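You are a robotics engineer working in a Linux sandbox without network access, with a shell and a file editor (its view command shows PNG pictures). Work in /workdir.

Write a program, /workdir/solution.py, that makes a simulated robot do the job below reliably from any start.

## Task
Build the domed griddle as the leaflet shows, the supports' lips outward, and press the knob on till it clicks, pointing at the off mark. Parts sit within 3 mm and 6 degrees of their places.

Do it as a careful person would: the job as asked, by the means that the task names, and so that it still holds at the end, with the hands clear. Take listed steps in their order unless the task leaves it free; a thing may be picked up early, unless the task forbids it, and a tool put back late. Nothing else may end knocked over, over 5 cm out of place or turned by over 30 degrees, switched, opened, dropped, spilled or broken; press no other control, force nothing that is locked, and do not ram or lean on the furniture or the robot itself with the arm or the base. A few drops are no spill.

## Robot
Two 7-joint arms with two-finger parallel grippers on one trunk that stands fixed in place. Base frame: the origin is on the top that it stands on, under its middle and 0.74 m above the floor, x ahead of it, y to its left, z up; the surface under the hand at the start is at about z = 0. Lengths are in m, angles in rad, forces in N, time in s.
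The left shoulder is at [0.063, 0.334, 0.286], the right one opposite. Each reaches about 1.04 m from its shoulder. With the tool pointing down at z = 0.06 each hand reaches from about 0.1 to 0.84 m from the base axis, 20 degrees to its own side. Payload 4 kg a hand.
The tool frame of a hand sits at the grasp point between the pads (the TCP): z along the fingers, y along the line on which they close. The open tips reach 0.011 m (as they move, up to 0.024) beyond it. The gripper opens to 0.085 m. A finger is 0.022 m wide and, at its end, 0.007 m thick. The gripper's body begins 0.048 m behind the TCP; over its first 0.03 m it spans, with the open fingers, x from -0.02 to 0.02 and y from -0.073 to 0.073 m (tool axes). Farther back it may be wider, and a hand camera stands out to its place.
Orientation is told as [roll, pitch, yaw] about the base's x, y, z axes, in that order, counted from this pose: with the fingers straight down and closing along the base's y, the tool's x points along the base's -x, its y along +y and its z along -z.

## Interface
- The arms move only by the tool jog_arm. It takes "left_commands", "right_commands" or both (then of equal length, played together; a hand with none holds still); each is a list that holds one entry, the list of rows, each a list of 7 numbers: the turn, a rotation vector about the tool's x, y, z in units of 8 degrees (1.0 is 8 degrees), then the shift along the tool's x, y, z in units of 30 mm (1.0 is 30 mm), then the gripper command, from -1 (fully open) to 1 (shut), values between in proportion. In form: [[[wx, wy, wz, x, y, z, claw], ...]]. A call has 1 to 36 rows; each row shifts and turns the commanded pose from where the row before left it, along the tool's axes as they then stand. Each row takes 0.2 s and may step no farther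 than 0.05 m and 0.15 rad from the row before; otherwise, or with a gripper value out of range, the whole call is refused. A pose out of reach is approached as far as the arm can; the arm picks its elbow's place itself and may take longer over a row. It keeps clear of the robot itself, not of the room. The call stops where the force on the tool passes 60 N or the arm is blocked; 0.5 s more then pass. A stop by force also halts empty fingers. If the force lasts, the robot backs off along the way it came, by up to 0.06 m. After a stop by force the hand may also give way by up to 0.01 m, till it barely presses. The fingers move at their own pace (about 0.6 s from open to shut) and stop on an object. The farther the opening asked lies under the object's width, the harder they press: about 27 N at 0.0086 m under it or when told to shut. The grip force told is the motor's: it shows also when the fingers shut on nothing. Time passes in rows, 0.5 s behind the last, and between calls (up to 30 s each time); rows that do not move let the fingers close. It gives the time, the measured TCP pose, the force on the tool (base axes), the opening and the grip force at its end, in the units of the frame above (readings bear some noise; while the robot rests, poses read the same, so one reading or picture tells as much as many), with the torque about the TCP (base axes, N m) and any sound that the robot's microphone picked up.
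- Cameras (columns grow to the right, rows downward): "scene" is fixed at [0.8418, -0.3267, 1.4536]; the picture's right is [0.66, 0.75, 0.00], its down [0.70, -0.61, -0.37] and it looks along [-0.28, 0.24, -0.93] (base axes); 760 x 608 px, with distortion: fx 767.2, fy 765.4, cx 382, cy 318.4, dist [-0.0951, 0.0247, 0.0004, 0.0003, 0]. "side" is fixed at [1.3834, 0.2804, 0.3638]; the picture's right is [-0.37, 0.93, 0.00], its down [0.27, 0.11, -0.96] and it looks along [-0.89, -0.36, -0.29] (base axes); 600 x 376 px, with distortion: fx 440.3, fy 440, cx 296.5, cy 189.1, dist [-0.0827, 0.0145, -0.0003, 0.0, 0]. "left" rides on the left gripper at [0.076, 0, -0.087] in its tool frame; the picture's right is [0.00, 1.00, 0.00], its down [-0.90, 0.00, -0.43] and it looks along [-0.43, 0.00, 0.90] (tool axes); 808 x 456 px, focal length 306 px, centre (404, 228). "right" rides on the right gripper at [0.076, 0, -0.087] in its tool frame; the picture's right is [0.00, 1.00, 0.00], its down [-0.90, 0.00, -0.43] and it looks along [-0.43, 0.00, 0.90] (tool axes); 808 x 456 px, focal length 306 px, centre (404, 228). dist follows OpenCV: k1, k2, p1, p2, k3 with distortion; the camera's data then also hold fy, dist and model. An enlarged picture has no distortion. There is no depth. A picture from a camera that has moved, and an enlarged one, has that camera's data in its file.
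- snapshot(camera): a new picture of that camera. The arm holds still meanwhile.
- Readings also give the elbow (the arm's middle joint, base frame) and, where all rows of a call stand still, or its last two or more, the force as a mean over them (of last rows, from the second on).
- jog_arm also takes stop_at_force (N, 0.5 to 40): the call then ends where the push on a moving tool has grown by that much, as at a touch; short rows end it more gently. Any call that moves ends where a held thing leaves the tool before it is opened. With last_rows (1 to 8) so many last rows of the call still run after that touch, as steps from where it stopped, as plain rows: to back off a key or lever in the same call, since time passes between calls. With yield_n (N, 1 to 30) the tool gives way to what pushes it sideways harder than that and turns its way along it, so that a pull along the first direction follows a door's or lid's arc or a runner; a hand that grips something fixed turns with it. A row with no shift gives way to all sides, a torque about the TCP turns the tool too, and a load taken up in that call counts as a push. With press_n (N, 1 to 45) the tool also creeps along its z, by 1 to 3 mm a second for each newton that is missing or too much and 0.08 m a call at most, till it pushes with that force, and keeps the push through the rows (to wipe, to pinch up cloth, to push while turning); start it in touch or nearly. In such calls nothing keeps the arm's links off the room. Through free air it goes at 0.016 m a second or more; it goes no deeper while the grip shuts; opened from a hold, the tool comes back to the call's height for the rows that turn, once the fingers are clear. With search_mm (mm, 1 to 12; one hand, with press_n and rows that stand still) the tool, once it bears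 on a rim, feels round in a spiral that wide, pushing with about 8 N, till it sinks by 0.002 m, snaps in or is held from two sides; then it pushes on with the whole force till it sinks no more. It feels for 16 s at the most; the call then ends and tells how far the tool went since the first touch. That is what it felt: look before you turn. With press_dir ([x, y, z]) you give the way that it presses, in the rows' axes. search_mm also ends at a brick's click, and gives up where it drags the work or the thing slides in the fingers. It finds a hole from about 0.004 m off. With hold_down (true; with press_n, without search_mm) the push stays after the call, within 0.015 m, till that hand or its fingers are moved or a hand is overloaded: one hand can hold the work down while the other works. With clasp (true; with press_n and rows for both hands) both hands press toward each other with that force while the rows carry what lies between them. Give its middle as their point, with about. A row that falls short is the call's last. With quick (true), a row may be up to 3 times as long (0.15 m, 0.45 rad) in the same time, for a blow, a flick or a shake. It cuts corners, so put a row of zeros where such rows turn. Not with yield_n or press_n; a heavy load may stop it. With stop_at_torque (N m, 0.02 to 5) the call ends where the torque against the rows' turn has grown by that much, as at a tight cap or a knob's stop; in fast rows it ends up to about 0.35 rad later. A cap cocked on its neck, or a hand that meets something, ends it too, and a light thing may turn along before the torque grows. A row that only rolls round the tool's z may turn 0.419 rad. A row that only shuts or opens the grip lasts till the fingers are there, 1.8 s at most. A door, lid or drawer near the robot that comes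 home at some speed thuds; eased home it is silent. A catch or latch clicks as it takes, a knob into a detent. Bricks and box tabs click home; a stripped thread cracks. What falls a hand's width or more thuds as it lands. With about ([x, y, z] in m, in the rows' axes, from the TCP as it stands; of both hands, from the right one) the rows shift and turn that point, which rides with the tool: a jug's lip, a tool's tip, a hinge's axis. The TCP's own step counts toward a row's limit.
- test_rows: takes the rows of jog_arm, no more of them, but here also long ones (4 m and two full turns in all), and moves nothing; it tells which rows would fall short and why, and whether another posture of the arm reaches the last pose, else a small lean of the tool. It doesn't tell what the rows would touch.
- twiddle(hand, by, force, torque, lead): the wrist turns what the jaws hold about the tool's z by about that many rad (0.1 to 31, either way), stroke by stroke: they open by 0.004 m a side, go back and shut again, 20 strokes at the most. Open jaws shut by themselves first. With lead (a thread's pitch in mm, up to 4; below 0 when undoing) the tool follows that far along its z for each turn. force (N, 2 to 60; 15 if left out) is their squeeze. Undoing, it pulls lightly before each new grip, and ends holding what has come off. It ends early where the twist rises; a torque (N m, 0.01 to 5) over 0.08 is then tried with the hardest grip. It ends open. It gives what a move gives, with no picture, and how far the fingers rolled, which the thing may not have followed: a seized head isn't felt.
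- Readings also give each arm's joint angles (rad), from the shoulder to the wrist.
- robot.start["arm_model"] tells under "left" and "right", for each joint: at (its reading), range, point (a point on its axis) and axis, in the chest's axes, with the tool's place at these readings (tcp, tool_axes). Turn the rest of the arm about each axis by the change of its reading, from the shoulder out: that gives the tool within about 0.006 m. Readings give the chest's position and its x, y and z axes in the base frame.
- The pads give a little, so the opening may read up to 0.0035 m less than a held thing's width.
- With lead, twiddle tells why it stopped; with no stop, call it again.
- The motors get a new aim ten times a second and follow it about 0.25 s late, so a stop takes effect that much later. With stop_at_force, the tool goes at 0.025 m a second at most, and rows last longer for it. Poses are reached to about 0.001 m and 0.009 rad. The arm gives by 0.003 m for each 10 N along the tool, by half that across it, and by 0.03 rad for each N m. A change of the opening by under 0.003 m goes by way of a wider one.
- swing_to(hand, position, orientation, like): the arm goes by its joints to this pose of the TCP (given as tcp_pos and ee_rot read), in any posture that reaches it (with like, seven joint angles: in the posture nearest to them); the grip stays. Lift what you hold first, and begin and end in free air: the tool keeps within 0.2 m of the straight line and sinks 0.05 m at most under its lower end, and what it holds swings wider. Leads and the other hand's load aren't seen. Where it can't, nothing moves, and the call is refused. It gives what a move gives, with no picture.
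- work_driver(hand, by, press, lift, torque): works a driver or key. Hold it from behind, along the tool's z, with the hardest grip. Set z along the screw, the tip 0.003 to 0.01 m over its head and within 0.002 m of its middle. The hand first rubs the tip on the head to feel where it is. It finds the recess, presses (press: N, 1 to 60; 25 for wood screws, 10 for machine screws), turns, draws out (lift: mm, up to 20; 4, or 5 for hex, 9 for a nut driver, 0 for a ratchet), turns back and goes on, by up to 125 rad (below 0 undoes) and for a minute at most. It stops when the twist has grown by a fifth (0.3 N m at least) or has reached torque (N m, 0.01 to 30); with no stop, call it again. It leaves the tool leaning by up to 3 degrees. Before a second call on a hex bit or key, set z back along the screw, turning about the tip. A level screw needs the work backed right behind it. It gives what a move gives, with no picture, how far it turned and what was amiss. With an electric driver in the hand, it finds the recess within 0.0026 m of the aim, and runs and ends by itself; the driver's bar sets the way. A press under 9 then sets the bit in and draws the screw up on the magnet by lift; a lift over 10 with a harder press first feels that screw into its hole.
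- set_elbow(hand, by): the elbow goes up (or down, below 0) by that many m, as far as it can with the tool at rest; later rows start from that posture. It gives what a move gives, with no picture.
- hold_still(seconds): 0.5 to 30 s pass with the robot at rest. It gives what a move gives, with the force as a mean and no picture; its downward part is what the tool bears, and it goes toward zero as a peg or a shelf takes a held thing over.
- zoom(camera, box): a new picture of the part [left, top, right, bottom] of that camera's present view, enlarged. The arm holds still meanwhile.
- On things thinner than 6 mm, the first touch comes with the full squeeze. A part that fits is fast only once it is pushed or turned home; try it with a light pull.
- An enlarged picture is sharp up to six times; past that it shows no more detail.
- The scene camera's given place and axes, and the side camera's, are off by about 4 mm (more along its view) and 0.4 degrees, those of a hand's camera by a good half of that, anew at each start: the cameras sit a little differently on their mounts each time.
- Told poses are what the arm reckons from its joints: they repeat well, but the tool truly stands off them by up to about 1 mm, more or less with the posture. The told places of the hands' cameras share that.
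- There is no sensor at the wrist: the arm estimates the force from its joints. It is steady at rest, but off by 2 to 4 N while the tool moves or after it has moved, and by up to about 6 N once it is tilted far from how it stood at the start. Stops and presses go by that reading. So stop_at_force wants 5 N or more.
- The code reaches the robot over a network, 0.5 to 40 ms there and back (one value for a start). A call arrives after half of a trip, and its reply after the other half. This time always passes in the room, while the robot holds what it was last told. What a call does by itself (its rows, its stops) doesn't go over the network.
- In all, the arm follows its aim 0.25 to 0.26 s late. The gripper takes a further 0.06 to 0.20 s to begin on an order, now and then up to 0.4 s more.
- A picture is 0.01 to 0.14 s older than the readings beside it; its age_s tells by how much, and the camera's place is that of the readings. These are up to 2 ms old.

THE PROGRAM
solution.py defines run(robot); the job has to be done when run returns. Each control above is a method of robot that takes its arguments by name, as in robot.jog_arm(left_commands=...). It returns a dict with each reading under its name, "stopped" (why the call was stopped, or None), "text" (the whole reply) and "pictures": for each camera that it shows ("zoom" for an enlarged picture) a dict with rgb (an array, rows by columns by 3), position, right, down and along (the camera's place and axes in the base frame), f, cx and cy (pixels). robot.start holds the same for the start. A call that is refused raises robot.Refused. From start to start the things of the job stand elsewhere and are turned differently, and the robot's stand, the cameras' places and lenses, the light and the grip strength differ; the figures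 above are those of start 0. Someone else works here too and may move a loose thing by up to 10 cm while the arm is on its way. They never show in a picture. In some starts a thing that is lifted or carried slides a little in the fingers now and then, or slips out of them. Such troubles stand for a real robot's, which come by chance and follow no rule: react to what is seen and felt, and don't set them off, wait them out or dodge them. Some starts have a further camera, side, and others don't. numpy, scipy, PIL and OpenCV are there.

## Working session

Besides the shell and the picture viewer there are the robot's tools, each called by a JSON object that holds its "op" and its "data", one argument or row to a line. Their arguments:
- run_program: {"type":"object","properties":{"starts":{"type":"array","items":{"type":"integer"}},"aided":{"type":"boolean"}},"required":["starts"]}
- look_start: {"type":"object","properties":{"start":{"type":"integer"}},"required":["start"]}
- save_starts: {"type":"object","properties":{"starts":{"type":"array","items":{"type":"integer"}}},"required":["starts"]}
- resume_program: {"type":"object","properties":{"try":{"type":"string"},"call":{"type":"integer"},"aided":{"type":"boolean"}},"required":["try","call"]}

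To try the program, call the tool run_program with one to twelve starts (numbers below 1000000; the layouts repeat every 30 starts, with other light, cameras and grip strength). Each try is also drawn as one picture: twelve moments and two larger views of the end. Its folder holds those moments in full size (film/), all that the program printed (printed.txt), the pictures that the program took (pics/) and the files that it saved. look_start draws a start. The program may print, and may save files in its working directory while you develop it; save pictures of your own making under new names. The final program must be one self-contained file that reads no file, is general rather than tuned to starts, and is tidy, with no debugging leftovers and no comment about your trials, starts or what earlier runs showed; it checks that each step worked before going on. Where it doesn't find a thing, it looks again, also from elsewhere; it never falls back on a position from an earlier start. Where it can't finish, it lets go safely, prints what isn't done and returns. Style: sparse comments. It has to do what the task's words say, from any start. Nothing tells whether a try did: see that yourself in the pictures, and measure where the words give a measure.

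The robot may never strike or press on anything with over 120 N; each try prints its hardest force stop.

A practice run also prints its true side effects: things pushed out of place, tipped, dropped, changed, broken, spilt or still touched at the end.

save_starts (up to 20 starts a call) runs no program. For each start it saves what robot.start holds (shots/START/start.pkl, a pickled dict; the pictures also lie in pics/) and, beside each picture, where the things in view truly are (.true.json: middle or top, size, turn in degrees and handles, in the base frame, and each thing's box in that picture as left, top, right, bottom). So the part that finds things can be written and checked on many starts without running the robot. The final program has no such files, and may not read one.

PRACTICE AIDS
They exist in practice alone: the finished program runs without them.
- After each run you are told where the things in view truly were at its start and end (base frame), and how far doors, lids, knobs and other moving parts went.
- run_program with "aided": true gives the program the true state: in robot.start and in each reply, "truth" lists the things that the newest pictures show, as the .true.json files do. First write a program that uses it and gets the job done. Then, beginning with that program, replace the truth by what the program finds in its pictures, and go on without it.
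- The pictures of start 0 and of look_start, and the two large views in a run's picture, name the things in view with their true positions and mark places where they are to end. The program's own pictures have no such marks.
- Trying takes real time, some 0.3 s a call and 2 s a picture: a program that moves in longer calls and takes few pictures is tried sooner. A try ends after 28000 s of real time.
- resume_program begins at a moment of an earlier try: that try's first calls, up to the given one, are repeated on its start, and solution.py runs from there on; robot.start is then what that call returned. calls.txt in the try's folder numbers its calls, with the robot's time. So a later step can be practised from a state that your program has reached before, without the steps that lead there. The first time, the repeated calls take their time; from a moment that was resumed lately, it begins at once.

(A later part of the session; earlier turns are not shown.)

View /workdir/runs/034_start163/film.png

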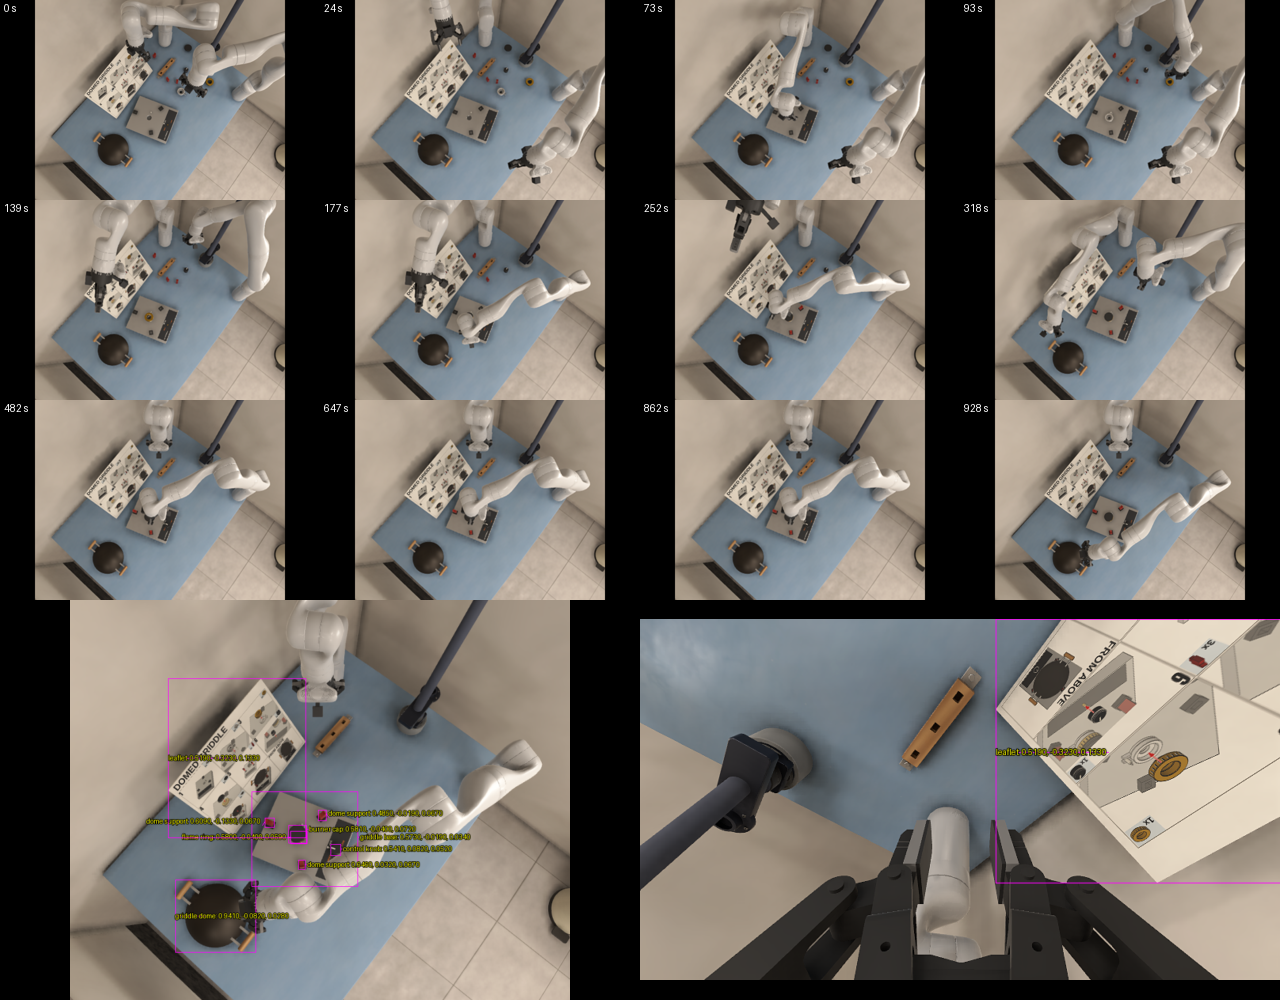

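```bash
cd /workdir && cat src/i_dome.py src/m_job.py
```

```text
# ---------------------------------------------------------------- gripping the dome

CARRY = 0.115


def handle_grips(side):
    """Poses of the tool on one handle, pinching its ends or its middle, each with the opening to come with."""
    found = []
    for yaw, tilt in itertools.product(range(0, 360, 90), range(-60, 61, 15)):
        axes = turn(Z * np.radians(yaw)) @ turn(Y * np.radians(tilt)) @ TOOL_DOWN
        width, opening = (0.018, 0.032) if yaw % 180 else (0.068, 0.085)
        tool = frame(HANDLE * [side, 1, 1] + (0.011 - tip_of(width)) * axes[:, 2], axes)
        centres, radii = hand_balls(opening)
        if (SHAPES["dome"].distance(apply(tool, centres)) - radii).min() > 0.003:
            found.append(Plan(tool=tool, width=width, opening=opening, cost=np.radians(tilt) ** 2))
    return found


def follow(room, hand, dome, side, path):
    """The ways, the best first, in which this hand can hold that handle along the dome's path."""
    arm, options = room.arms[hand], handle_grips(side)
    tools = np.array([grip.tool for grip in options])
    near, far = backed_off(path[0] @ tools, path[0][2, 3] + 0.12)
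    stages = np.array([far, near, *(T @ tools for T in path), *backed_off(path[-1] @ tools, path[-1][2, 3] + 0.1)])
    spare = np.array([room.hand_leeway(stages[:, k], grip.opening, [dome]).min() for k, grip in enumerate(options)])
    q, index = arm.postures(far)
    track, strain, leeway = [], 0, spare[index]
    for T in stages if len(q) else ():
        q, reached = arm.solve(q, T[index], 4)
        track.append(q)
        strain = np.maximum(strain, arm.strain(q))
        leeway = np.minimum(leeway, room.link_leeway(hand, q) * (reached & (q[:, 3] > 0.3) & (arm.slack(q) > 0.12)))
    ways = [options[i].dearer(strain[k] + 3 / leeway[k], track=np.array(track)[:, k])
            for k, i in enumerate(index) if leeway[k] > 1]
    return sorted(ways, key=lambda way: way.cost)


def plan_carry(room, dome, start, goals):
    """The best pair of grips for carrying the dome from start to one of the goals, or None."""
    best, lowest = None, apply(start, dome.shape.vertices)[:, 2].min()
    height = start[2, 3] + max(CARRY - lowest, 0.04)
    for goal, side in itertools.product(goals, (1, -1)):
        lifted, above = raised(start, height - start[2, 3]), raised(goal, height - goal[2, 3])
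        aloft = np.array([lifted] + line(lifted, above, 0.05, 0.2))
        path = [start, *line(start, lifted)[:-1], *aloft, goal]
        if room.leeway(apply_each(aloft, dome.shape.points[::8]), 0.005, [dome]).min() < 1:
            continue
        lefts = follow(room, "left", dome, side, path)[:40]
        rights = follow(room, "right", dome, -side, path)[:40] if lefts else []
        for hand, way in [("left", way) for way in lefts] + [("right", way) for way in rights]:
            way.balls = room.balls(hand, way.track[::2], way.opening)
        for left, right in sorted(itertools.product(lefts, rights), key=lambda pair: pair[0].cost + pair[1].cost)[:300]:
            cost = left.cost + right.cost + 0.2 * apart(start, goal)[1]
            if best and cost > best.cost:
                break
            room_between = spacing(left.balls, right.balls).min()
            cost += 25 * max(0, 0.1 - room_between)
            if room_between > 0.04 and (not best or cost < best.cost):
                best = Plan(grips={"left": left, "right": right}, path=[lifted, above], goal=goal, cost=cost)
    return best


def plan_drag(room, dome, goals):
    """How one hand can slide the dome to where two can carry it from, or None."""
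    shoulders = np.array([room.arms[hand].shoulder for hand in HANDS])

    def stretch(T):
        handles = apply(T, [HANDLE, HANDLE * [-1, 1, 1]])
        return min(np.linalg.norm(h - shoulders, axis=1).max() for h in (handles, handles[::-1]))

    steps, yaws = np.linspace(-0.2, 0.2, 11), np.radians(range(-90, 91, 15))
    places = [shifted(dome.pose @ frame(yaw=yaw), by) for by in corners(steps, steps, [0]) for yaw in yaws]
    places.sort(key=lambda T: max(stretch(T), 0.7) + np.dot(apart(T, dome.pose), (0.25, 0.02))
                + 0.03 * min(apart(T, goal)[1] for goal in goals))
    tried = []
    for T in places:
        path = [dome.pose] + line(dome.pose, T, 0.03, 0.15)
        if len(tried) > 15 or room.inland(T[:3, 3]) < 0.11 or any(np.dot(apart(T, U), (1, 0.15)) < 0.07 for U in tried):
            continue
        leeway = room.leeway(apply_each(raised(np.array(path), 0.012), dome.shape.points[::4]), 0.004, [dome])
        if leeway.min() < min(leeway[0], 4):
            continue
        tried.append(T)
        if plan_carry(room, dome, T, goals):
            ways = [(way.cost + 2 * (way.width < 0.03), hand, way)
                    for hand in HANDS for side in (1, -1) for way in follow(room, hand, dome, side, path)]
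            if ways:
                cost, hand, way = min(ways, key=lambda w: w[0])
                return Plan(grips={hand: way}, path=[raised(dome.pose, 0.003), raised(T, 0.003)], goal=T, cost=cost)
    return None


# ---------------------------------------------------------------- the job

# How far above its seat a part is still clear of it.
ENTRY = {"body": 0.029, "ring": 0.009, "cap": 0.008, "support": 0.011, "knob": 0.014}


class Job(Finder):
    """Fits the parts in the leaflet's order."""

    def places(self, kind):
        """Where a part of that kind may go on the base, as pairs of a seat and a pose."""
        return [(seat, T) for seat in self.room.free_seats(kind) for T in turns_of(kind, seat)]

    def plan_part(self, thing, hands=HANDS):
        """A move straight to a seat; a knob has to show its pointer for that."""
        if thing.kind == "knob" and thing.pose[2, 2] < 0.9:
            return None
        return plan_move(self.room, thing, [self.room.one("base").pose @ T for _, T in self.places(thing.kind)], hands)

    def plan_detour(self, thing, hands=HANDS):
        return plan_aside(self.room, thing, hands)

    def choose(self, kind):
        """Plans the next move: a part to its seat if possible, else that part or a neighbour to an open spot."""
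        room, things = self.room, sorted(self.search(kind), key=lambda thing: len(thing.trail))
        for thing in (thing for thing in things if thing in room.things):
            plan = self.plan_part(thing)
            hands = [plan.hand] if plan and not thing.trail else HANDS
            self.study(thing, hands)
            for seat in room.free_seats(kind):
                if kind != "knob" and fills(thing, room.one("base").pose @ seat):
                    thing.seat = seat
                    return None, None
            plan = self.plan_part(thing, hands) or self.plan_part(thing)
            if plan:
                return plan, self.plan_part
        for thing in (thing for thing in things if thing in room.things):
            near = [t for t in room.loose(*PAINT) if distance_between(t, thing) < 0.13]
            for mover in sorted(near, key=lambda t: distance_between(t, thing) + 0.05 * len(t.trail)):
                plan = self.plan_detour(mover)
                if plan:
                    return plan, self.plan_detour
        for thing in room.loose(kind):
            thing.studied = False
            self.forget(thing)
        raise Trouble(f"no grip suits the {kind}")

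    def take(self, plan, replan):
        """Picks a part up, after a last look at it; returns the plan that it was done by."""
        rig, room, thing = self.rig, self.room, plan.thing
        for tolerance in (1, 1.5, 2.5):
            hand, before = plan.hand, thing.pose
            rig.fingers({hand: plan.opening})
            self.go(hand, plan.start)
            if not self.examine(thing, [rig.zoom(hand, thing.middle, 0.045)], 0.012):
                if len(thing.trail) > 1:
                    self.forget(thing)
                raise Trouble(f"the {thing.kind} isn't where it was")
            if thing.kind in ROUND or thing.kind == "knob" and thing.pose[2, 2] < 0.9:
                thing.pose = thing.pose @ frame(yaw=yaw_of(inv(thing.pose) @ before))
            distance, angle = apart(before, thing.pose)
            if distance < 0.004 * tolerance and angle < 0.2 * tolerance:
                break
            plan = replan(thing, [hand])
            if plan is None:
                raise Trouble(f"no grip suits the {thing.kind}")
        else:
            raise Trouble(f"the {thing.kind} doesn't show clearly")
        tool = thing.pose @ plan.tool
        near, far = backed_off(tool, 0.115)
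        met = rig.move(hand, far) or rig.move(hand, near, tool, stride=0.005, stop_at_force=7)
        if not met:
            rig.fingers({hand: 0})
        if met or abs(rig.gap(hand) - plan.width + 0.001) > 0.003:
            rig.arms[hand].shunned.append(plan.start)
            raise Trouble("the hand met something" if met else f"the {thing.kind} isn't gripped")
        rig.held[hand] = Plan(thing=thing, grip=inv(plan.tool))
        room.things.remove(thing)
        if rig.move(hand, near, far, stride=0.015):
            raise Trouble("the lift was stopped")
        return plan

    def in_hand(self, hand, view):
        """Finds how the part sits in the fingers now; returns by how much that has changed."""
        load = self.rig.held[hand]
        kind, shape, before = load.thing.kind, load.thing.shape, load.grip
        down, view.blockers = unit(view.tool[2, :3] * [-1, 0, -1]), []
        pivot = frame(apply(before, GRIPS[kind][2] * Z), np.c_[np.cross(Y, down), Y, down])
        disclike, marked = kind in ("body", *ROUND), kind in ("body", "knob")
        sag, pitch = (0.0015, 0.1) if disclike else (0.004, 0.03)
        spread = (0.001, 0.0005, sag, 0.01, pitch, 0.02, 0.2 if marked else 1e-4)
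        matcher = Matcher(kind, view, apply(view.tool @ before, shape.middle), 0)

        def fit(guess, trust):
            def grip(x):
                return pivot @ nudge(x) @ inv(pivot) @ guess @ frame(yaw=x[6])

            x, share = fit_edges([shape], [view], lambda y: [view.tool @ grip(y)], spread, COARSE[1:])
            score, colour, _ = matcher.slide(view.tool @ grip(x), 0)
            return Sighting(score=trust * score, colour=colour, edges=share, pose=grip(x))

        # Only the wide parts show enough of themselves to tell a swing in the fingers from a slide.
        swings = corners((-0.006, 0, 0.006), (-0.006, 0, 0.006), (-0.3, 0, 0.3)) if disclike else ()
        fits = [fit(before, 1), fit(before @ frame(yaw=PI), 0.87)]
        fits += [fit(shifted(before, depth * down), 0.95) for depth in np.arange(-0.009, 0.025, 0.003)]
        fits += [fit(pivot @ nudge([x, 0, z, 0, swing, 0]) @ inv(pivot) @ before, 0.87) for x, z, swing in swings]
        if not any(fits):
            raise Trouble(f"the {kind} doesn't show in the fingers")
        load.grip = max(filter(None, fits), key=lambda seen: seen.score).pose
        # A round part may roll as the fingers shut, farther than the fit can follow.
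        for further in {"knob": [pointer_turn] * 3, "body": [fork_turn]}.get(kind, ()):
            load.grip = load.grip @ frame(yaw=further(view, view.tool @ load.grip))
        return apart(before, load.grip)

    def bring(self, hand, goals):
        """Brings the held part over the handiest of the goals, and returns its index."""
        rig, load = self.rig, self.rig.held[hand]
        tools, skip = np.array(goals) @ inv(load.grip), beneath(self.room, load.thing)
        for _ in range(3):
            cost, start = approaches(self.room, hand, tools, rig.gap(hand) + 0.008, 0.15, skip)
            if np.isfinite(cost).any() and self.reach(hand, start[cost.argmin()]):
                return cost.argmin()
        raise Trouble(f"the {load.thing.kind} can't be put there with this grip")

    def withdraw(self, hands):
        tools = {hand: self.rig.tool(hand) for hand in hands}
        self.rig.move_together({hand: backed_off(T, max(0.14, T[2, 3] + 0.065)) for hand, T in tools.items()}, 0.015)

    def release(self):
        """Lets go of the load where it is."""
        rig, loads = self.rig, self.rig.loads()
        hand, load = next(iter(loads.items()))
        load.thing.pose, rig.held = rig.tool(hand) @ load.grip, dict.fromkeys(HANDS)
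        self.room.things.append(load.thing)
        rig.fingers({hand: rig.gap(hand) + (0.01 if load.thing.kind in PAINT else 0.016) for hand in loads})
        self.withdraw(loads)

    def ease_down(self):
        """Lowers the load straight down till it bears, and lets go."""
        rig, loads = self.rig, self.rig.loads()
        hand, load = next(iter(loads.items()))
        height = apply(rig.tool(hand) @ load.grip, load.thing.shape.vertices)[:, 2].min()
        rig.move_together({hand: [raised(rig.tool(hand), -height - 0.012)] for hand in loads}, 0.004, stop_at_force=6)
        self.release()

    def set_down(self, hand, goals):
        tool = goals[self.bring(hand, goals)] @ inv(self.rig.held[hand].grip)
        self.rig.move(hand, raised(tool, 0.03), stride=0.02)
        self.ease_down()

    def insert(self, hand):
        """Puts the held part on its seat, lets go and looks at it."""
        rig, base, load = self.rig, self.room.one("base"), self.rig.held[hand]
        thing, entry, places = load.thing, ENTRY[load.thing.kind], self.places(load.thing.kind)
        seat, misses = None, 0
        for _ in range(6):
            if seat is None:
                seat, place = places[self.bring(hand, [base.pose @ T for _, T in places])]
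                before = base.pose
                self.measure_base([rig.snapshot(hand)])
                if apart(before, base.pose)[0] > 0.01:
                    seat = None
                    continue
            rig.move(hand, raised(base.pose @ place, entry + 0.012) @ inv(load.grip), stride=0.02, rest=1)
            both = np.array([apply(rig.tool(hand) @ load.grip, thing.shape.middle), apply(base.pose @ seat, entry * Z)])
            views, before = [rig.snapshot(hand), rig.zoom(hand, both, 0.035)], base.pose
            distance, angle = self.in_hand(hand, views[1])
            self.measure_base(views, FINE)
            if distance > 0.006 or angle > 0.15 or apart(before, base.pose)[0] > 0.01:
                self.withdraw([hand])
                seat = None
            elif self.lower(hand, base.pose @ place @ inv(load.grip), misses):
                rig.heard = ""
                self.release()
                if "pop" in rig.heard:
                    raise Trouble(f"the {thing.kind} came off again")
                thing.seat = seat
                if not self.sits(thing, hand):
                    self.check(thing)
                return
            else:
                misses += 1
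                if misses == 3:
                    break
        raise Trouble(f"the {thing.kind} doesn't go in")

    def lower(self, hand, tool, misses):
        """Lowers the held part till it bears; tells whether it went home, and if not lifts it again."""
        rig, kind = self.rig, self.rig.held[hand].thing.kind
        rig.settle(hand, raised(tool, ENTRY[kind] + 0.004))
        rig.heard = ""
        touched = rig.move(hand, raised(tool, -0.008), stride=0.002, stop_at_force=7)

        def home():
            if kind == "knob":
                return "snap" in rig.heard or "click" in rig.heard
            return touched and rig.tool(hand)[2, 3] < tool[2, 3] + min(0.0035 + 0.001 * misses, 0.6 * ENTRY[kind])

        if touched and not home():
            rig.press(hand, 12, **({"search_mm": 3} if misses else {}))
        if home():
            return True
        rig.move(hand, raised(rig.tool(hand), tool[2, 3] + ENTRY[kind] + 0.012 - rig.tool(hand)[2, 3]), stride=0.01)
        return False

    def fit_part(self, kind):
        plan, replan = self.choose(kind)
        if plan:
            plan.thing.trail.append(plan.thing.middle)
            plan = self.take(plan, replan)
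            if replan == self.plan_part:
                self.insert(plan.hand)
            else:
                self.set_down(plan.hand, [plan.goal])

    def inspect(self):
        """Makes sure that all is still in place before the dome covers it."""
        room = self.room
        hand = self.visit(apply(room.one("base").pose, PLATE * Z), 0.25)
        self.measure_base([self.rig.snapshot(hand)])
        shown = [t for t in room.things if t.seat is not None and t.kind in ("cap", "support", "knob")]
        for thing in [thing for thing in shown if not self.sits(thing, hand)]:
            self.check(thing)

    def take_dome(self, plan):
        """Grips the dome as planned, after a last look at it."""
        rig, room, dome = self.rig, self.room, self.room.one("dome")
        rig.fingers({hand: way.opening for hand, way in plan.grips.items()})
        (first, way), *rest = plan.grips.items()
        self.go(first, *way.track[:1 if rest else None:2])
        for hand, way in rest:
            if not self.travel(hand, way.track[0]):
                self.go(hand, way.track[0])
                if not self.travel(first, plan.grips[first].track[0]):
                    raise Trouble("the arms are in each other's way")
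        before = dome.pose
        self.measure_dome([rig.snapshot(hand) for hand in plan.grips])
        if apart(before, dome.pose)[0] > 0.012:
            raise Trouble("the dome has moved")
        tools = {hand: dome.pose @ way.tool for hand, way in plan.grips.items()}
        ways = {hand: backed_off(tool, dome.pose[2, 3] + 0.12) for hand, tool in tools.items()}
        if (rig.move_together({hand: ways[hand][1:] for hand in ways}) or
                rig.move_together({hand: (ways[hand][0], tools[hand]) for hand in ways}, 0.005, 2, stop_at_force=7)):
            raise Trouble("a hand met something")
        rig.fingers(dict.fromkeys(tools, 0))
        if any(abs(rig.gap(hand) - way.width + 0.001) > 0.004 for hand, way in plan.grips.items()):
            raise Trouble("the dome isn't gripped")
        room.things.remove(dome)
        for hand in tools:
            rig.held[hand] = Plan(thing=dome, grip=inv(rig.aims[hand]) @ dome.pose)

    def carry(self, *poses, stride=0.02, rest=0, **options):
        """Takes the held dome through the poses."""
        rig, loads = self.rig, self.rig.loads()
        poses = [next(rig.aims[hand] @ load.grip for hand, load in loads.items()), *poses]

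        def paths(*steps):
            path = sum((line(A, B, *steps) for A, B in zip(poses, poses[1:])), [])
            return {hand: [T @ inv(load.grip) for T in path + path[-1:] * rest] for hand, load in loads.items()}

        if not rig.reaches(paths(0.04, 0.15)):
            for hand in loads:
                rig.arms[hand].shunned.append(rig.joints(hand))
            raise Trouble("the arms can't carry the dome that way")
        return rig.jog(paths(stride, 0.06), **options)

    def seat_dome(self, place):
        """Lines the held dome up with its place on the base, lowers it onto the supports and checks it."""
        rig, base, dome = self.rig, self.room.one("base"), self.rig.held["left"].thing
        for _ in range(2):
            dome.pose = rig.tool("left") @ rig.held["left"].grip
            if not self.measure_over_base(dome, [rig.snapshot(hand) for hand in HANDS]):
                raise Trouble("the dome doesn't show in the fingers")
            # The hands keep the dome level better than the cameras can tell a slight tilt.
            if dome.pose[2, 2] > np.cos(0.035):
                dome.pose = frame(dome.middle - dome.shape.middle, yaw=yaw_of(dome.pose))
            for hand in HANDS:
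                rig.held[hand].grip = inv(rig.aims[hand]) @ dome.pose
            self.carry(raised(base.pose @ place, 0.016), stride=0.01, rest=2)
        self.carry(raised(base.pose @ place, -0.005), stride=0.002, stop_at_force=6)
        self.release()
        if not self.dome_sits([rig.snapshot(hand) for hand in HANDS]):
            raise Trouble("the dome may not sit right")

    def dome_sits(self, views):
        base, dome = self.room.one("base"), self.room.one("dome")
        if self.measure_over_base(dome, views) and fills(dome, base.pose @ SEATS["dome"][0]):
            dome.seat = SEATS["dome"][0]
        return dome.seat is not None

    def fit_dome(self):
        room, base, (dome,) = self.room, self.room.one("base"), self.search("dome")
        on_base = np.linalg.norm((dome.middle - base.middle)[:2]) < 0.15
        if not on_base:
            self.inspect()
        views = [self.rig.snapshot(self.visit(dome.middle, 0.3))]
        if on_base and self.dome_sits(views):
            return
        self.measure_dome(views)
        goals = [base.pose @ T for _, T in self.places("dome")]
        plan = plan_carry(room, dome, dome.pose, goals) or plan_drag(room, dome, goals)
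        if plan is None:
            raise Trouble("the dome is out of reach")
        self.take_dome(plan)
        if self.carry(*plan.path, rest=2):
            raise Trouble("the dome met something")
        if len(plan.grips) == 2:
            self.seat_dome(inv(base.pose) @ plan.goal)
        else:
            self.carry(plan.goal, rest=1)
            self.release()

    def recover(self):
        """Puts down what is held, and takes the hands up and away from things."""
        rig, room = self.rig, self.room
        for hand, load in rig.loads().items():
            if load.thing.kind in PAINT:
                if rig.tool(hand)[2, 3] < 0.13:
                    self.withdraw([hand])
                load.thing.pose = rig.tool(hand) @ load.grip
                rolls = 0 * X, np.degrees(turn_vector(load.thing.pose[:3, :3]))
                self.attempt(self.set_down, hand, [T for roll in rolls for T in resting_places(room, load.thing, roll)])
        if rig.loads():
            self.ease_down()
        for hand in HANDS:
            if rig.claws[hand] == 1:
                rig.fingers({hand: rig.gap(hand) + 0.012})
            if rig.tool(hand)[2, 3] < 0.14 and room.travel_leeway(hand, rig.joints(hand)[None])[0] < 0.85:
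                self.withdraw([hand])

    def attempt(self, step, *arguments):
        """Runs a step; tells whether it went without trouble."""
        try:
            step(*arguments)
        except (Trouble, LookupError, ValueError, cv2.error) as trouble:
            print(f"Trouble: {trouble}")
            if isinstance(trouble, Slip):
                self.plan_search(trouble.place)
            return False
        return True

    def advance(self, kind):
        self.recover()
        for hand in HANDS:
            if hand not in self.rig.fixes:
                self.calibrate(hand)
        if kind == "dome":
            self.fit_dome()
        else:
            self.fit_part(kind)

    def undone(self):
        return [kind for kind in SEATS if self.room.free_seats(kind)]

    def build(self):
        self.survey()
        troubles = 0
        for _ in range(70):
            if self.undone() and troubles < 30:
                troubles += not self.attempt(self.advance, self.undone()[0])
        if not self.attempt(self.recover) and self.rig.loads():
            self.attempt(self.ease_down)
        print("Not done: " + ", ".join(self.undone()) if self.undone() else "The griddle is built.")


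def run(robot):
    Job(robot).build()
```

```bash
cd /workdir && cat src/f_arm.py src/g_room.py; sed -n 1,116p src/h_grips.py
```

```text
# ---------------------------------------------------------------- arms


def spin(axis, angles):
    """Rotations about y (axis 1) or z (axis 2) for an array of angles."""
    R = np.zeros((*np.shape(angles), 3, 3))
    a, b = (2, 0) if axis == 1 else (0, 1)
    R[..., axis, axis] = 1
    R[..., a, a] = R[..., b, b] = np.cos(angles)
    R[..., b, a] = np.sin(angles)
    R[..., a, b] = -R[..., b, a]
    return R


class Arm:
    """Kinematics of one arm; joint angles come as rows of seven."""

    AXES = (2, 1, 2, 1, 2, 1, 2)
    FLANGE = np.diag([-1.0, -1.0, 1.0])

    def __init__(self, model, chest):
        T, points, signs = frame(chest), [], []
        for point, axis, at in zip(np.array(model["point"]), np.array(model["axis"]), model["at"]):
            points.append(apply(T, point))
            signs.append(np.sign((T[:3, :3] @ axis).sum()))
            R = turn(-at * unit(axis))
            T = T @ frame(point - R @ point, R)
        points = np.array(points + [apply(T, model["tcp"])])
        self.sign, self.foot, self.steps = np.array(signs), points[0], np.diff(points, axis=0)
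        self.low, self.high = np.array(model["range"]).T
        self.shoulder = np.r_[points[0, :2], points[1, 2]]
        self.upper, self.fore, self.hand = np.diff(points[[1, 3, 5, 7], 2])
        self.shunned = []

    def chain(self, q):
        """The joints' places and axes, and the tool's pose."""
        angles = np.atleast_2d(q) * self.sign
        R, p, places, axes = np.eye(3), np.tile(self.foot, (len(angles), 1)), [], []
        for i, axis in enumerate(self.AXES):
            R = R @ spin(axis, angles[:, i])
            places.append(p)
            axes.append(R[:, :, axis] * self.sign[i])
            p = p + R @ self.steps[i]
        T = np.tile(np.eye(4), (len(angles), 1, 1))
        T[:, :3, :3], T[:, :3, 3] = R @ self.FLANGE, p
        return np.stack(places, 1), np.stack(axes, 1), T

    def tool(self, q):
        return self.chain(q)[2][0]

    def slack(self, q):
        return np.minimum(q - self.low, self.high - q).min(-1)

    def solve(self, q, T, rounds=5):
        """The postures nearest to q that bring the tool to the poses T, and whether they do."""
        for left in range(rounds, -1, -1):
            places, axes, now = self.chain(q)
            twist = Rotation.from_matrix(T[:, :3, :3] @ now[:, :3, :3].transpose(0, 2, 1)).as_rotvec()
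            miss = np.c_[T[:, :3, 3] - now[:, :3, 3], 0.3 * twist]
            if left:
                J = np.concatenate([np.cross(axes, now[:, None, :3, 3] - places), 0.3 * axes], 2)
                gain = np.linalg.solve(J.transpose(0, 2, 1) @ J + 1e-4 * np.eye(6), miss[..., None])
                q = q + (J @ gain)[..., 0].clip(-0.4, 0.4)
        return q, (np.linalg.norm(miss, axis=1) < 0.0005) & (self.slack(q) > 0.05)

    def postures(self, T, swivels=(0, 0.35, -0.35, 0.75, -0.75, 1.15, -1.15)):
        """Elbow-up postures for the poses T; returns them with the index of the pose that each reaches."""
        index, swivel, flip = np.array(list(itertools.product(range(len(T)), swivels, (0, 1)))).T
        index = index.astype(int)
        reach = T[index, :3, 3] - self.hand * T[index, :3, 2] - self.shoulder
        span, ahead = np.linalg.norm(reach, axis=1), unit(reach)
        bend = np.arccos(((span**2 - self.upper**2 - self.fore**2) / (2 * self.upper * self.fore)).clip(-1, 1))
        lift = np.arctan2(self.fore * np.sin(bend), self.upper + self.fore * np.cos(bend))[:, None]
        up = unit(Z - ahead[:, 2:] * ahead)
        out = np.cos(swivel)[:, None] * up + np.sin(swivel)[:, None] * np.cross(ahead, up)
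        upper = np.cos(lift) * ahead + np.sin(lift) * out
        back = (upper[:, :2] * ahead[:, :2]).sum(1) < 0
        a1 = np.arctan2(upper[:, 1], upper[:, 0]) + PI * back
        a2 = np.arccos(upper[:, 2]) * np.where(back, -1, 1)
        R = spin(2, a1) @ spin(1, a2)
        fore = ((reach - self.upper * upper)[:, None] @ R)[:, 0]
        a3 = np.arctan2(fore[:, 1], fore[:, 0])
        M = (R @ spin(2, a3) @ spin(1, bend)).transpose(0, 2, 1) @ T[index, :3, :3] @ self.FLANGE
        a5 = np.arctan2(M[:, 1, 2], M[:, 0, 2]) + PI * flip
        a6 = np.arccos(M[:, 2, 2].clip(-1, 1)) * (1 - 2 * flip)
        a7 = np.arctan2(M[:, 2, 1], -M[:, 2, 0]) + PI * flip
        q = wrap(np.c_[a1, a2, a3, bend, a5, a6, a7]) * self.sign
        keep = (self.slack(q) > 0) & (np.abs(q[:, 4]) < 2.0)
        if not keep.any():
            return q[keep], index[keep]
        q, reached = self.solve(q[keep], T[index[keep]], 4)
        return q[reached], index[keep][reached]

    def strain(self, q):
        """How awkward a posture is: twisted links, joints near their ends, a stretched elbow, or like a failed one."""
        cramped = (0.35 - np.minimum(q - self.low, self.high - q)).clip(0).sum(-1)
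        failed = sum(np.exp(-((q - p) ** 2).sum(-1)) for p in self.shunned)
        twisted, stretched = 0.25 * q[..., 2] ** 2 + 0.15 * q[..., 4] ** 2, (0.6 - q[..., 3]).clip(0)
        return twisted + 3 * cramped + 2 * stretched + 1.5 * failed

    def balls(self, places):
        """Centres and radii of balls that cover the links from the shoulder to the wrist."""
        runs = ((1, 3, 7, 0.058), (3, 5, 6, 0.055), (5, 6, 3, 0.048))
        centres = [places[:, a] + (places[:, b] - places[:, a]) * k / n for a, b, n, _ in runs for k in range(n)]
        return np.stack(centres, 1), np.array([r for _, _, n, r in runs for _ in range(n)])


# ---------------------------------------------------------------- the room, and ways through it

FLOOR, CEILING = 0.07, 0.25
LEVERS = np.array([0.8, 0.8, 0.5, 0.6, 0.3, 0.3, 0.1])
BERTHS = {"base": 0.0012, "leaflet": 0.005, "trunk": 0.005, "column": 0.006, "rack": 0.0025}


class Thing:
    def __init__(self, kind, pose):
        self.kind, self.pose, self.shape = kind, pose, SHAPES[kind]
        self.seat, self.trail = None, []
        self.rough, self.studied = kind in PAINT, False

    @property
    def middle(self):
        return apply(self.pose, self.shape.middle)

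    @property
    def top(self):
        return apply(self.pose, self.shape.vertices)[:, 2].max()

    @property
    def berth(self):
        return BERTHS.get(self.kind, 0.003 if self.seat is None else 0.0015)

    def distance(self, points):
        return self.shape.distance(apply(inv(self.pose), points))


def spacing(one, other):
    """The least distance between two sets of balls, for each row of them."""
    (a, ra), (b, rb) = [(centres[..., radii > 0.003, :], radii[radii > 0.003]) for centres, radii in (one, other)]
    squares = (a**2).sum(-1)[..., None] + (b**2).sum(-1)[..., None, :] - 2 * a @ np.swapaxes(b, -1, -2)
    return (np.sqrt(squares.clip(0)) - ra[:, None] - rb).min((-1, -2))


def other(hand):
    return HANDS[hand == "left"]


class Room:
    """What is known of the surroundings. Leeway is distance over berth: under 1 is too close."""

    def __init__(self, rig):
        self.rig, self.arms, self.table, self.walls = rig, rig.arms, None, []
        self.columns = {hand: Thing("column", frame(arm.shoulder * [1, 1, 0])) for hand, arm in self.arms.items()}
        self.things = [Thing("trunk", frame()), *self.columns.values()]
        self.random = np.random.default_rng(0)

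    def all(self, kind):
        return [thing for thing in self.things if thing.kind == kind]

    def loose(self, *kinds):
        return [thing for thing in self.things if thing.kind in kinds and thing.seat is None]

    def free_seats(self, kind):
        return [seat for seat in SEATS[kind] if not any(thing.seat is seat for thing in self.things)]

    def one(self, kind):
        return next(iter(self.all(kind)), None)

    def set_walls(self):
        """A wall backs the table behind the leaflet; others may stand a little off its ends."""
        leaflet = self.one("leaflet")
        back = np.sign(apply(inv(self.table), leaflet.middle)[1] if leaflet else -inv(self.table)[1, 3])
        for way, distance in ((back * Y, TABLE_HALF[1] + 0.015), (X, TABLE_HALF[0] + 0.15), (-X, TABLE_HALF[0] + 0.15)):
            way = self.table[:3, :3] @ way
            self.walls.append((way, way @ self.table[:3, 3] + distance))

    def inland(self, points):
        """How far inside the table's edge the points are."""
        return (TABLE_HALF - np.abs(apply(inv(self.table), points)[..., :2])).min(-1)

    def leeway(self, centres, radii, skip=()):
        radii = np.broadcast_to(radii, centres.shape[:-1])
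        ratio = ((centres[..., 2] - radii) / 0.0012).clip(max=6)
        for way, distance in self.walls:
            ratio = np.minimum(ratio, (distance - centres @ way - radii) / 0.015)
        for thing in self.things:
            if thing not in skip:
                local, shape = apply(inv(thing.pose), centres), thing.shape
                near = (np.abs(local - shape.middle) - shape.half).max(-1) < radii + 6 * thing.berth
                ratio[near] = np.minimum(ratio[near], (shape.distance(local[near]) - radii[near]) / thing.berth)
        return ratio.min(-1)

    def hand_leeway(self, tools, gap, skip=(), margin=0.0):
        centres, radii = hand_balls(gap)
        return self.leeway(apply_each(tools, centres), radii + margin, skip)

    def link_leeway(self, hand, q, margin=0.0):
        """The leeway of the arm's links, and of the whole arm from the other one when that stands upright."""
        centres, radii = self.balls(hand, q)
        upright = self.arms[other(hand)].shoulder + np.outer([0, 0.06, 0.12, 0.18], Z), np.full(4, 0.058)
        return np.min([self.leeway(centres[:, 2:9], radii[2:9] + margin, [self.columns[hand]]),
                       self.leeway(centres[:, 9:16], radii[9:16] + margin + 0.005),
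                       spacing((centres, radii), upright) / 0.04], 0)

    def balls(self, hand, q=None, gap=None):
        """Balls that cover the arm, its hand and what that holds."""
        arm = self.arms[hand]
        places, _, tools = arm.chain(self.rig.joints(hand) if q is None else q)
        (links, link_radii), (centres, radii) = arm.balls(places), hand_balls(gap or self.rig.gap(hand))
        load = self.rig.held[hand]
        if load:
            tips = load.thing.shape.vertices[(load.thing.shape.vertices @ BALL.T).argmax(0)]
            centres, radii = np.vstack([centres, apply(load.grip, tips)]), np.r_[radii, np.full(len(tips), 0.0035)]
        return np.concatenate([links, apply_each(tools, centres)], 1), np.r_[link_radii, radii]

    def arms_apart(self, hand, q):
        """The distance from this arm in the postures q to the other one as it stands."""
        return spacing(self.balls(hand, q), self.balls(other(hand)))

    def travel_leeway(self, hand, q):
        """The leeway with the wider margins for swinging; a load is to stay low and over the table."""
        centres, radii = self.balls(hand, q)
        ratios = [self.leeway(centres[:, 2:9], radii[2:9] + 0.01, [self.columns[hand]]),
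                  self.leeway(centres[:, 9:], radii[9:] + 0.012),
                  1 + ((centres[..., 2] - radii).min(1) - FLOOR) / 0.01,
                  spacing((centres, radii), self.balls(other(hand))) / 0.035]
        if self.rig.held[hand]:
            load, edge = centres[:, -1], min(0.08, self.inland(self.balls(hand)[0][0, -1]))
            ratios += [1 + (self.inland(load) - edge) / 0.08, 1 + (CEILING - load[:, 2]) / 0.05]
        return np.min(ratios, 0)

    def route(self, hand, goal):
        """Postures, joined by straight lines of the joints, that lead to goal; None if there is no way."""
        arm, start = self.arms[hand], self.rig.joints(hand)
        ends = self.travel_leeway(hand, np.array([start, goal])).clip(max=1) - 0.15

        def free(a, b):
            steps = np.linspace(a, b, int(np.abs(b - a) @ LEVERS / 0.02) + 3)
            for q in (steps[::6], steps):
                need = np.minimum(*(end + 8 * np.abs(q - p) @ LEVERS for end, p in zip(ends, (start, goal))))
                if (self.travel_leeway(hand, q) < need.clip(max=0.85)).any():
                    return False
            return True

        def length(a, b):
            return np.abs(a - b).max(-1) + np.abs(a - b) @ LEVERS

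        def extended(tree, q):
            paths = tree[:1] + sorted(tree[1:], key=lambda path: length(path[-1], q))[:1]
            return next((path + [q] for path in paths if free(path[-1], q)), None)

        if ends[1] < 0.35:
            return None
        if free(start, goal):
            return [goal]
        trees = [[start]], [[goal]]
        for wide in (0.15, 0.3, 0.45, 0.6, 0.8, 1.0):
            via = start + self.random.uniform(0, 1, (400, 1)) * (goal - start) + self.random.normal(0, wide, (400, 7))
            for end in (start, goal):
                hops = np.vstack([np.outer((0.05, 0.1, 0.2, 0.3), Z), self.random.normal(0.1 * Z, 0.08, (12, 3))])
                lifted = shifted(np.tile(arm.tool(end), (len(hops), 1, 1)), hops)
                via = np.vstack([via, arm.solve(np.tile(end, (len(hops), 1)), lifted, 8)[0]])
            via = via[(arm.slack(via) > 0.1) & (via[:, 3] > 0.3) & (np.abs(via[:, 5]) > 0.15)]
            via = via[self.travel_leeway(hand, via) > 1]
            for q in via[np.argsort(length(start, via) + length(via, goal))[:40]]:
                there, back = (extended(tree, q) for tree in trees)
                if there and back:
                    return there[1:] + back[-2::-1]
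                for tree, path in zip(trees, (there, back)):
                    tree += [path] if path else []
        return None

    def parking(self, hand, way, stay):
        """A posture that keeps this arm away from the other one's postures, most of all from those in stay."""
        arm, now = self.arms[hand], self.rig.joints(hand)
        grid = itertools.product(np.linspace(-1.6, 1.6, 13), (-0.7, -0.35, 0, 0.35), [0], (0.6, 1.0, 1.4, 1.8), [0],
                                 (1.0, 1.5, 1.85), [np.clip(now[6] * arm.sign[6], -2.6, 2.6)])
        q = np.array(list(grid)) * arm.sign
        centres, radii = self.balls(hand, q)
        leeway = np.minimum(self.link_leeway(hand, q), self.leeway(centres[:, 16:], radii[16:] + 0.03))
        gaps = [spacing((centres, radii), self.balls(other(hand), p)) for p in (*way, *stay)]
        passing, staying = np.split(np.clip(gaps, -0.03, 0.15), [len(way)])
        cost = (arm.strain(q) + 0.3 * np.abs(q - now).max(1) + 2 / leeway.clip(0.1) + centres[..., 2].max(1)
                - 10 * passing.mean(0) - 15 * staying.min(0))
        return q[np.argmin(cost + 100 * (leeway < 1.2))]

    def lookouts(self, hand, point, distance):
        """Postures from which the hand's camera sees the point, with their costs."""
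        arm = self.arms[hand]
        aim = CAMERA_AT + distance * CAMERA_AXES @ unit(np.array([0, -0.1, 1]))
        tilts = np.repeat([0, 0.3, -0.3, 0.6, -0.6, 0.9], 18)
        tools = np.array([frame(point, yaw=k * PI / 9) @ frame(axes=TOOL_DOWN @ turn(Y * tilt)) @ frame(-aim)
                          for k, tilt in enumerate(tilts)])
        around = point + circle(0.025, 0.005, 4)
        tall = [thing for thing in self.things if thing.kind in ("trunk", "column", "leaflet")]
        hidden = np.array([sum(t.shape.hides(apply(inv(t.pose), eye), apply(inv(t.pose), around)).sum() for t in tall)
                           for eye in apply_each(tools, CAMERA_AT[None])[:, 0]])
        q, index = arm.postures(tools)
        centres, radii = self.balls(hand, q)
        leeway = np.minimum(self.link_leeway(hand, q, 0.01), self.leeway(centres[:, 16:], radii[16:] + 0.012))
        keep = (leeway > 1) & ((centres[..., 2] - radii).min(1) > FLOOR)
        cost = (arm.strain(q) + 2 / leeway.clip(0.1) + 2 * tilts[index] ** 2 + hidden[index]
                + 0.15 * np.abs(q - self.rig.joints(hand)).max(1))
        order = np.argsort(cost[keep])
        return q[keep][order], cost[keep][order]


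# ---------------------------------------------------------------- gripping the small parts

# Widths across the part's y and x, height of the grip's middle, how far the tips go past it, their lowest place.
GRIPS = {
    "body": (0.0518, 0.0518, 0.024, 0.005, 0.018),
    "ring": (0.0554, 0.0554, 0.0155, 0.006, 0.003),
    "cap": (0.0556, 0.0556, 0.0125, 0.0035, 0.004),
    "knob": (0.033, 0.033, 0.011, 0.006, 0.004),
    "support": (0.0132, 0.0218, 0.03, 0.007, 0.0145),
}
# A support can also be pinched end to end, beside its lip or on it: the widths and the grips' middles.
ENDWAYS = ((0.0407, np.array([-0.003, 0, 0.02035])), (0.0517, np.array([0.0078, 0, 0.02585])))
# The lean (degrees) at which an overturned part is set down: the discs then tip upright, the knob lies on its side.
TIPPED = {"body": 70, "ring": 72, "cap": 76, "knob": 90, "support": 90}


def pinches(kind, tight):
    """Ways to pinch a part: a turn that brings y onto the closing line, the width and the grip's middle."""
    across_y, across_x, height = GRIPS[kind][:3]
    heights, step = ([height, 0.017, 0.037][:1 + 2 * tight], 90) if kind == "support" else ([height], 15)
    ways = [(turn(Z * np.radians(yaw)), across_x if yaw % 180 else across_y, h * Z)
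            for yaw in range(0, 360, step) for h in heights]
    if tight and kind == "support":
        ways += [(turn(X * side * PI / 2), width, middle) for side in (1, -1) for width, middle in ENDWAYS]
    return ways


def grips(thing, goal, tight=False):
    """Poses of the tool on the part that suit both its place and the goal; in a tight spot also poorer ones."""
    bite, lowest = GRIPS[thing.kind][3:]
    offsets = corners(np.linspace(-0.009, 0.009, 19), [0], np.arange(bite, -0.001, -0.0005))
    aims = corners((0, -0.008, 0.008), [0], (bite, 0.002)) if tight else [bite * Z]
    misses = 100 * np.linalg.norm((offsets[:, None] - aims) * [0.5, 0, 1], axis=2)
    ups, found = np.array([thing.pose[2, :3], goal[2, :3]]), []
    grounds = np.where(ups[:, 2] > 0.9, lowest, (thing.shape.vertices @ ups.T).min(0) + 0.002)
    grounds = np.maximum(grounds, [0.002 - thing.pose[2, 3], 0.002 - goal[2, 3]])
    for (R, width, middle), tilt in itertools.product(pinches(thing.kind, tight), range(-180, 180, 10)):
        axes = R @ turn(Y * np.radians(tilt)) @ TOOL_DOWN
        leans, slants = np.arccos((-ups @ axes[:, 2]).clip(-1, 1)), np.abs(ups @ axes[:, :2])
        if leans.max() > 1.25 or slants[:, 1].max() > 0.6:
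            continue
        tips = middle + offsets @ axes.T
        clear = (tips @ ups.T - slants @ [0.011, width / 2] >= grounds).all(1)
        centres, radii = hand_balls(width + 0.003)
        for k in set(np.where(clear[:, None], misses, np.inf).argmin(0)) if clear.any() else ():
            tool = frame(tips[k] - tip_of(width) * axes[:, 2], axes)
            if (thing.shape.distance(apply(tool, centres)) - radii).min() > 0.001:
                cost = (leans**2).sum() + 3 * slants[:, 1].sum() + misses[k, 0]
                found.append(Plan(tool=tool, width=width, opening=width + (0.008 if tight else 0.013), cost=cost))
    return found


def backed_off(tools, height):
    """The tool poses lifted straight, and from there up and back till the TCP is that high."""
    near = raised(tools, 0.03)
    way = Z - tools[..., :3, 2]
    return near, shifted(near, way / way[..., 2:] * (height - near[..., 2:3, 3]).clip(0.02))


def approaches(room, hand, tools, gap, height, skip, least=1.0):
    """For each tool pose: the cost of going there from above, and the posture to start from."""
    arm, cost, start = room.arms[hand], np.full(len(tools), np.inf), np.zeros((len(tools), 7))
    near, far = backed_off(tools, height)
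    leeway = np.min([room.hand_leeway(T, gap, skip) for T in (tools, (tools + near) / 2, near, (near + far) / 2)]
                    + [room.hand_leeway(far, gap, skip, 0.01)], 0)
    fits = np.flatnonzero(leeway > least)
    q, index = arm.postures(tools[fits]) if len(fits) else ([], [])
    if len(q):
        index = fits[index]
        above, reached = arm.solve(q, far[index], 6)
        links = np.minimum(room.link_leeway(hand, q), room.link_leeway(hand, above, 0.007))
        total = (np.maximum(arm.strain(q), arm.strain(above)) + 2 / links.clip(0.1) + 2 / leeway[index]
                 + 0.1 * np.abs(above - room.rig.joints(hand)).max(1))
        for k in np.argsort(-total):
            if reached[k] and links[k] > least and above[k, 3] > 0.3:
                cost[index[k]], start[index[k]] = total[k], above[k]
    return cost, start


def beneath(room, thing):
    """The part itself and those that it is to lie on."""
    return [thing] + [t for t in room.things if thing.kind in ROUND and t.seat is not None]


def turns_of(kind, place):
    """The poses in which a part of that kind fills the place."""
    step = 15 if kind in ROUND else 180 if kind == "dome" else 360
    return [place @ frame(yaw=yaw) for yaw in np.radians(range(0, 360, step))]


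def picks(room, thing, pose, options, hands, least=1.0):
    """Those of the grips that one of the hands can take on the part in that pose, the best first."""
    found = []
    for hand, opening in itertools.product(hands, {grip.opening for grip in options}):
        group = [grip for grip in options if grip.opening == opening]
        costs, starts = approaches(room, hand, pose @ [grip.tool for grip in group], opening, 0.115, [thing], least)
        found += [grip.dearer(cost, thing=thing, hand=hand, start=start)
                  for grip, cost, start in zip(group, costs, starts) if np.isfinite(cost)]
    return sorted(found, key=lambda pick: pick.cost)


def plan_move(room, thing, goals, hands=HANDS, least=1.0):
    """The best hand and grip for taking a part from where it is to one of the goals (all leaning alike), or None."""
    best, skip = None, beneath(room, thing)
    options = grips(thing, goals[0], least < 1) if goals else []
    for pick in picks(room, thing, thing.pose, options, hands, least)[:80]:
        if best and pick.cost + 0.7 > best.cost:
            break
        costs, _ = approaches(room, pick.hand, np.array(goals) @ pick.tool, pick.width + 0.008, 0.15, skip)
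        pick.cost, pick.goal = pick.cost + costs.min(), goals[costs.argmin()]
        if pick.cost < (best.cost if best else np.inf):
            best = pick
    return best


def open_spots(room, thing):
```

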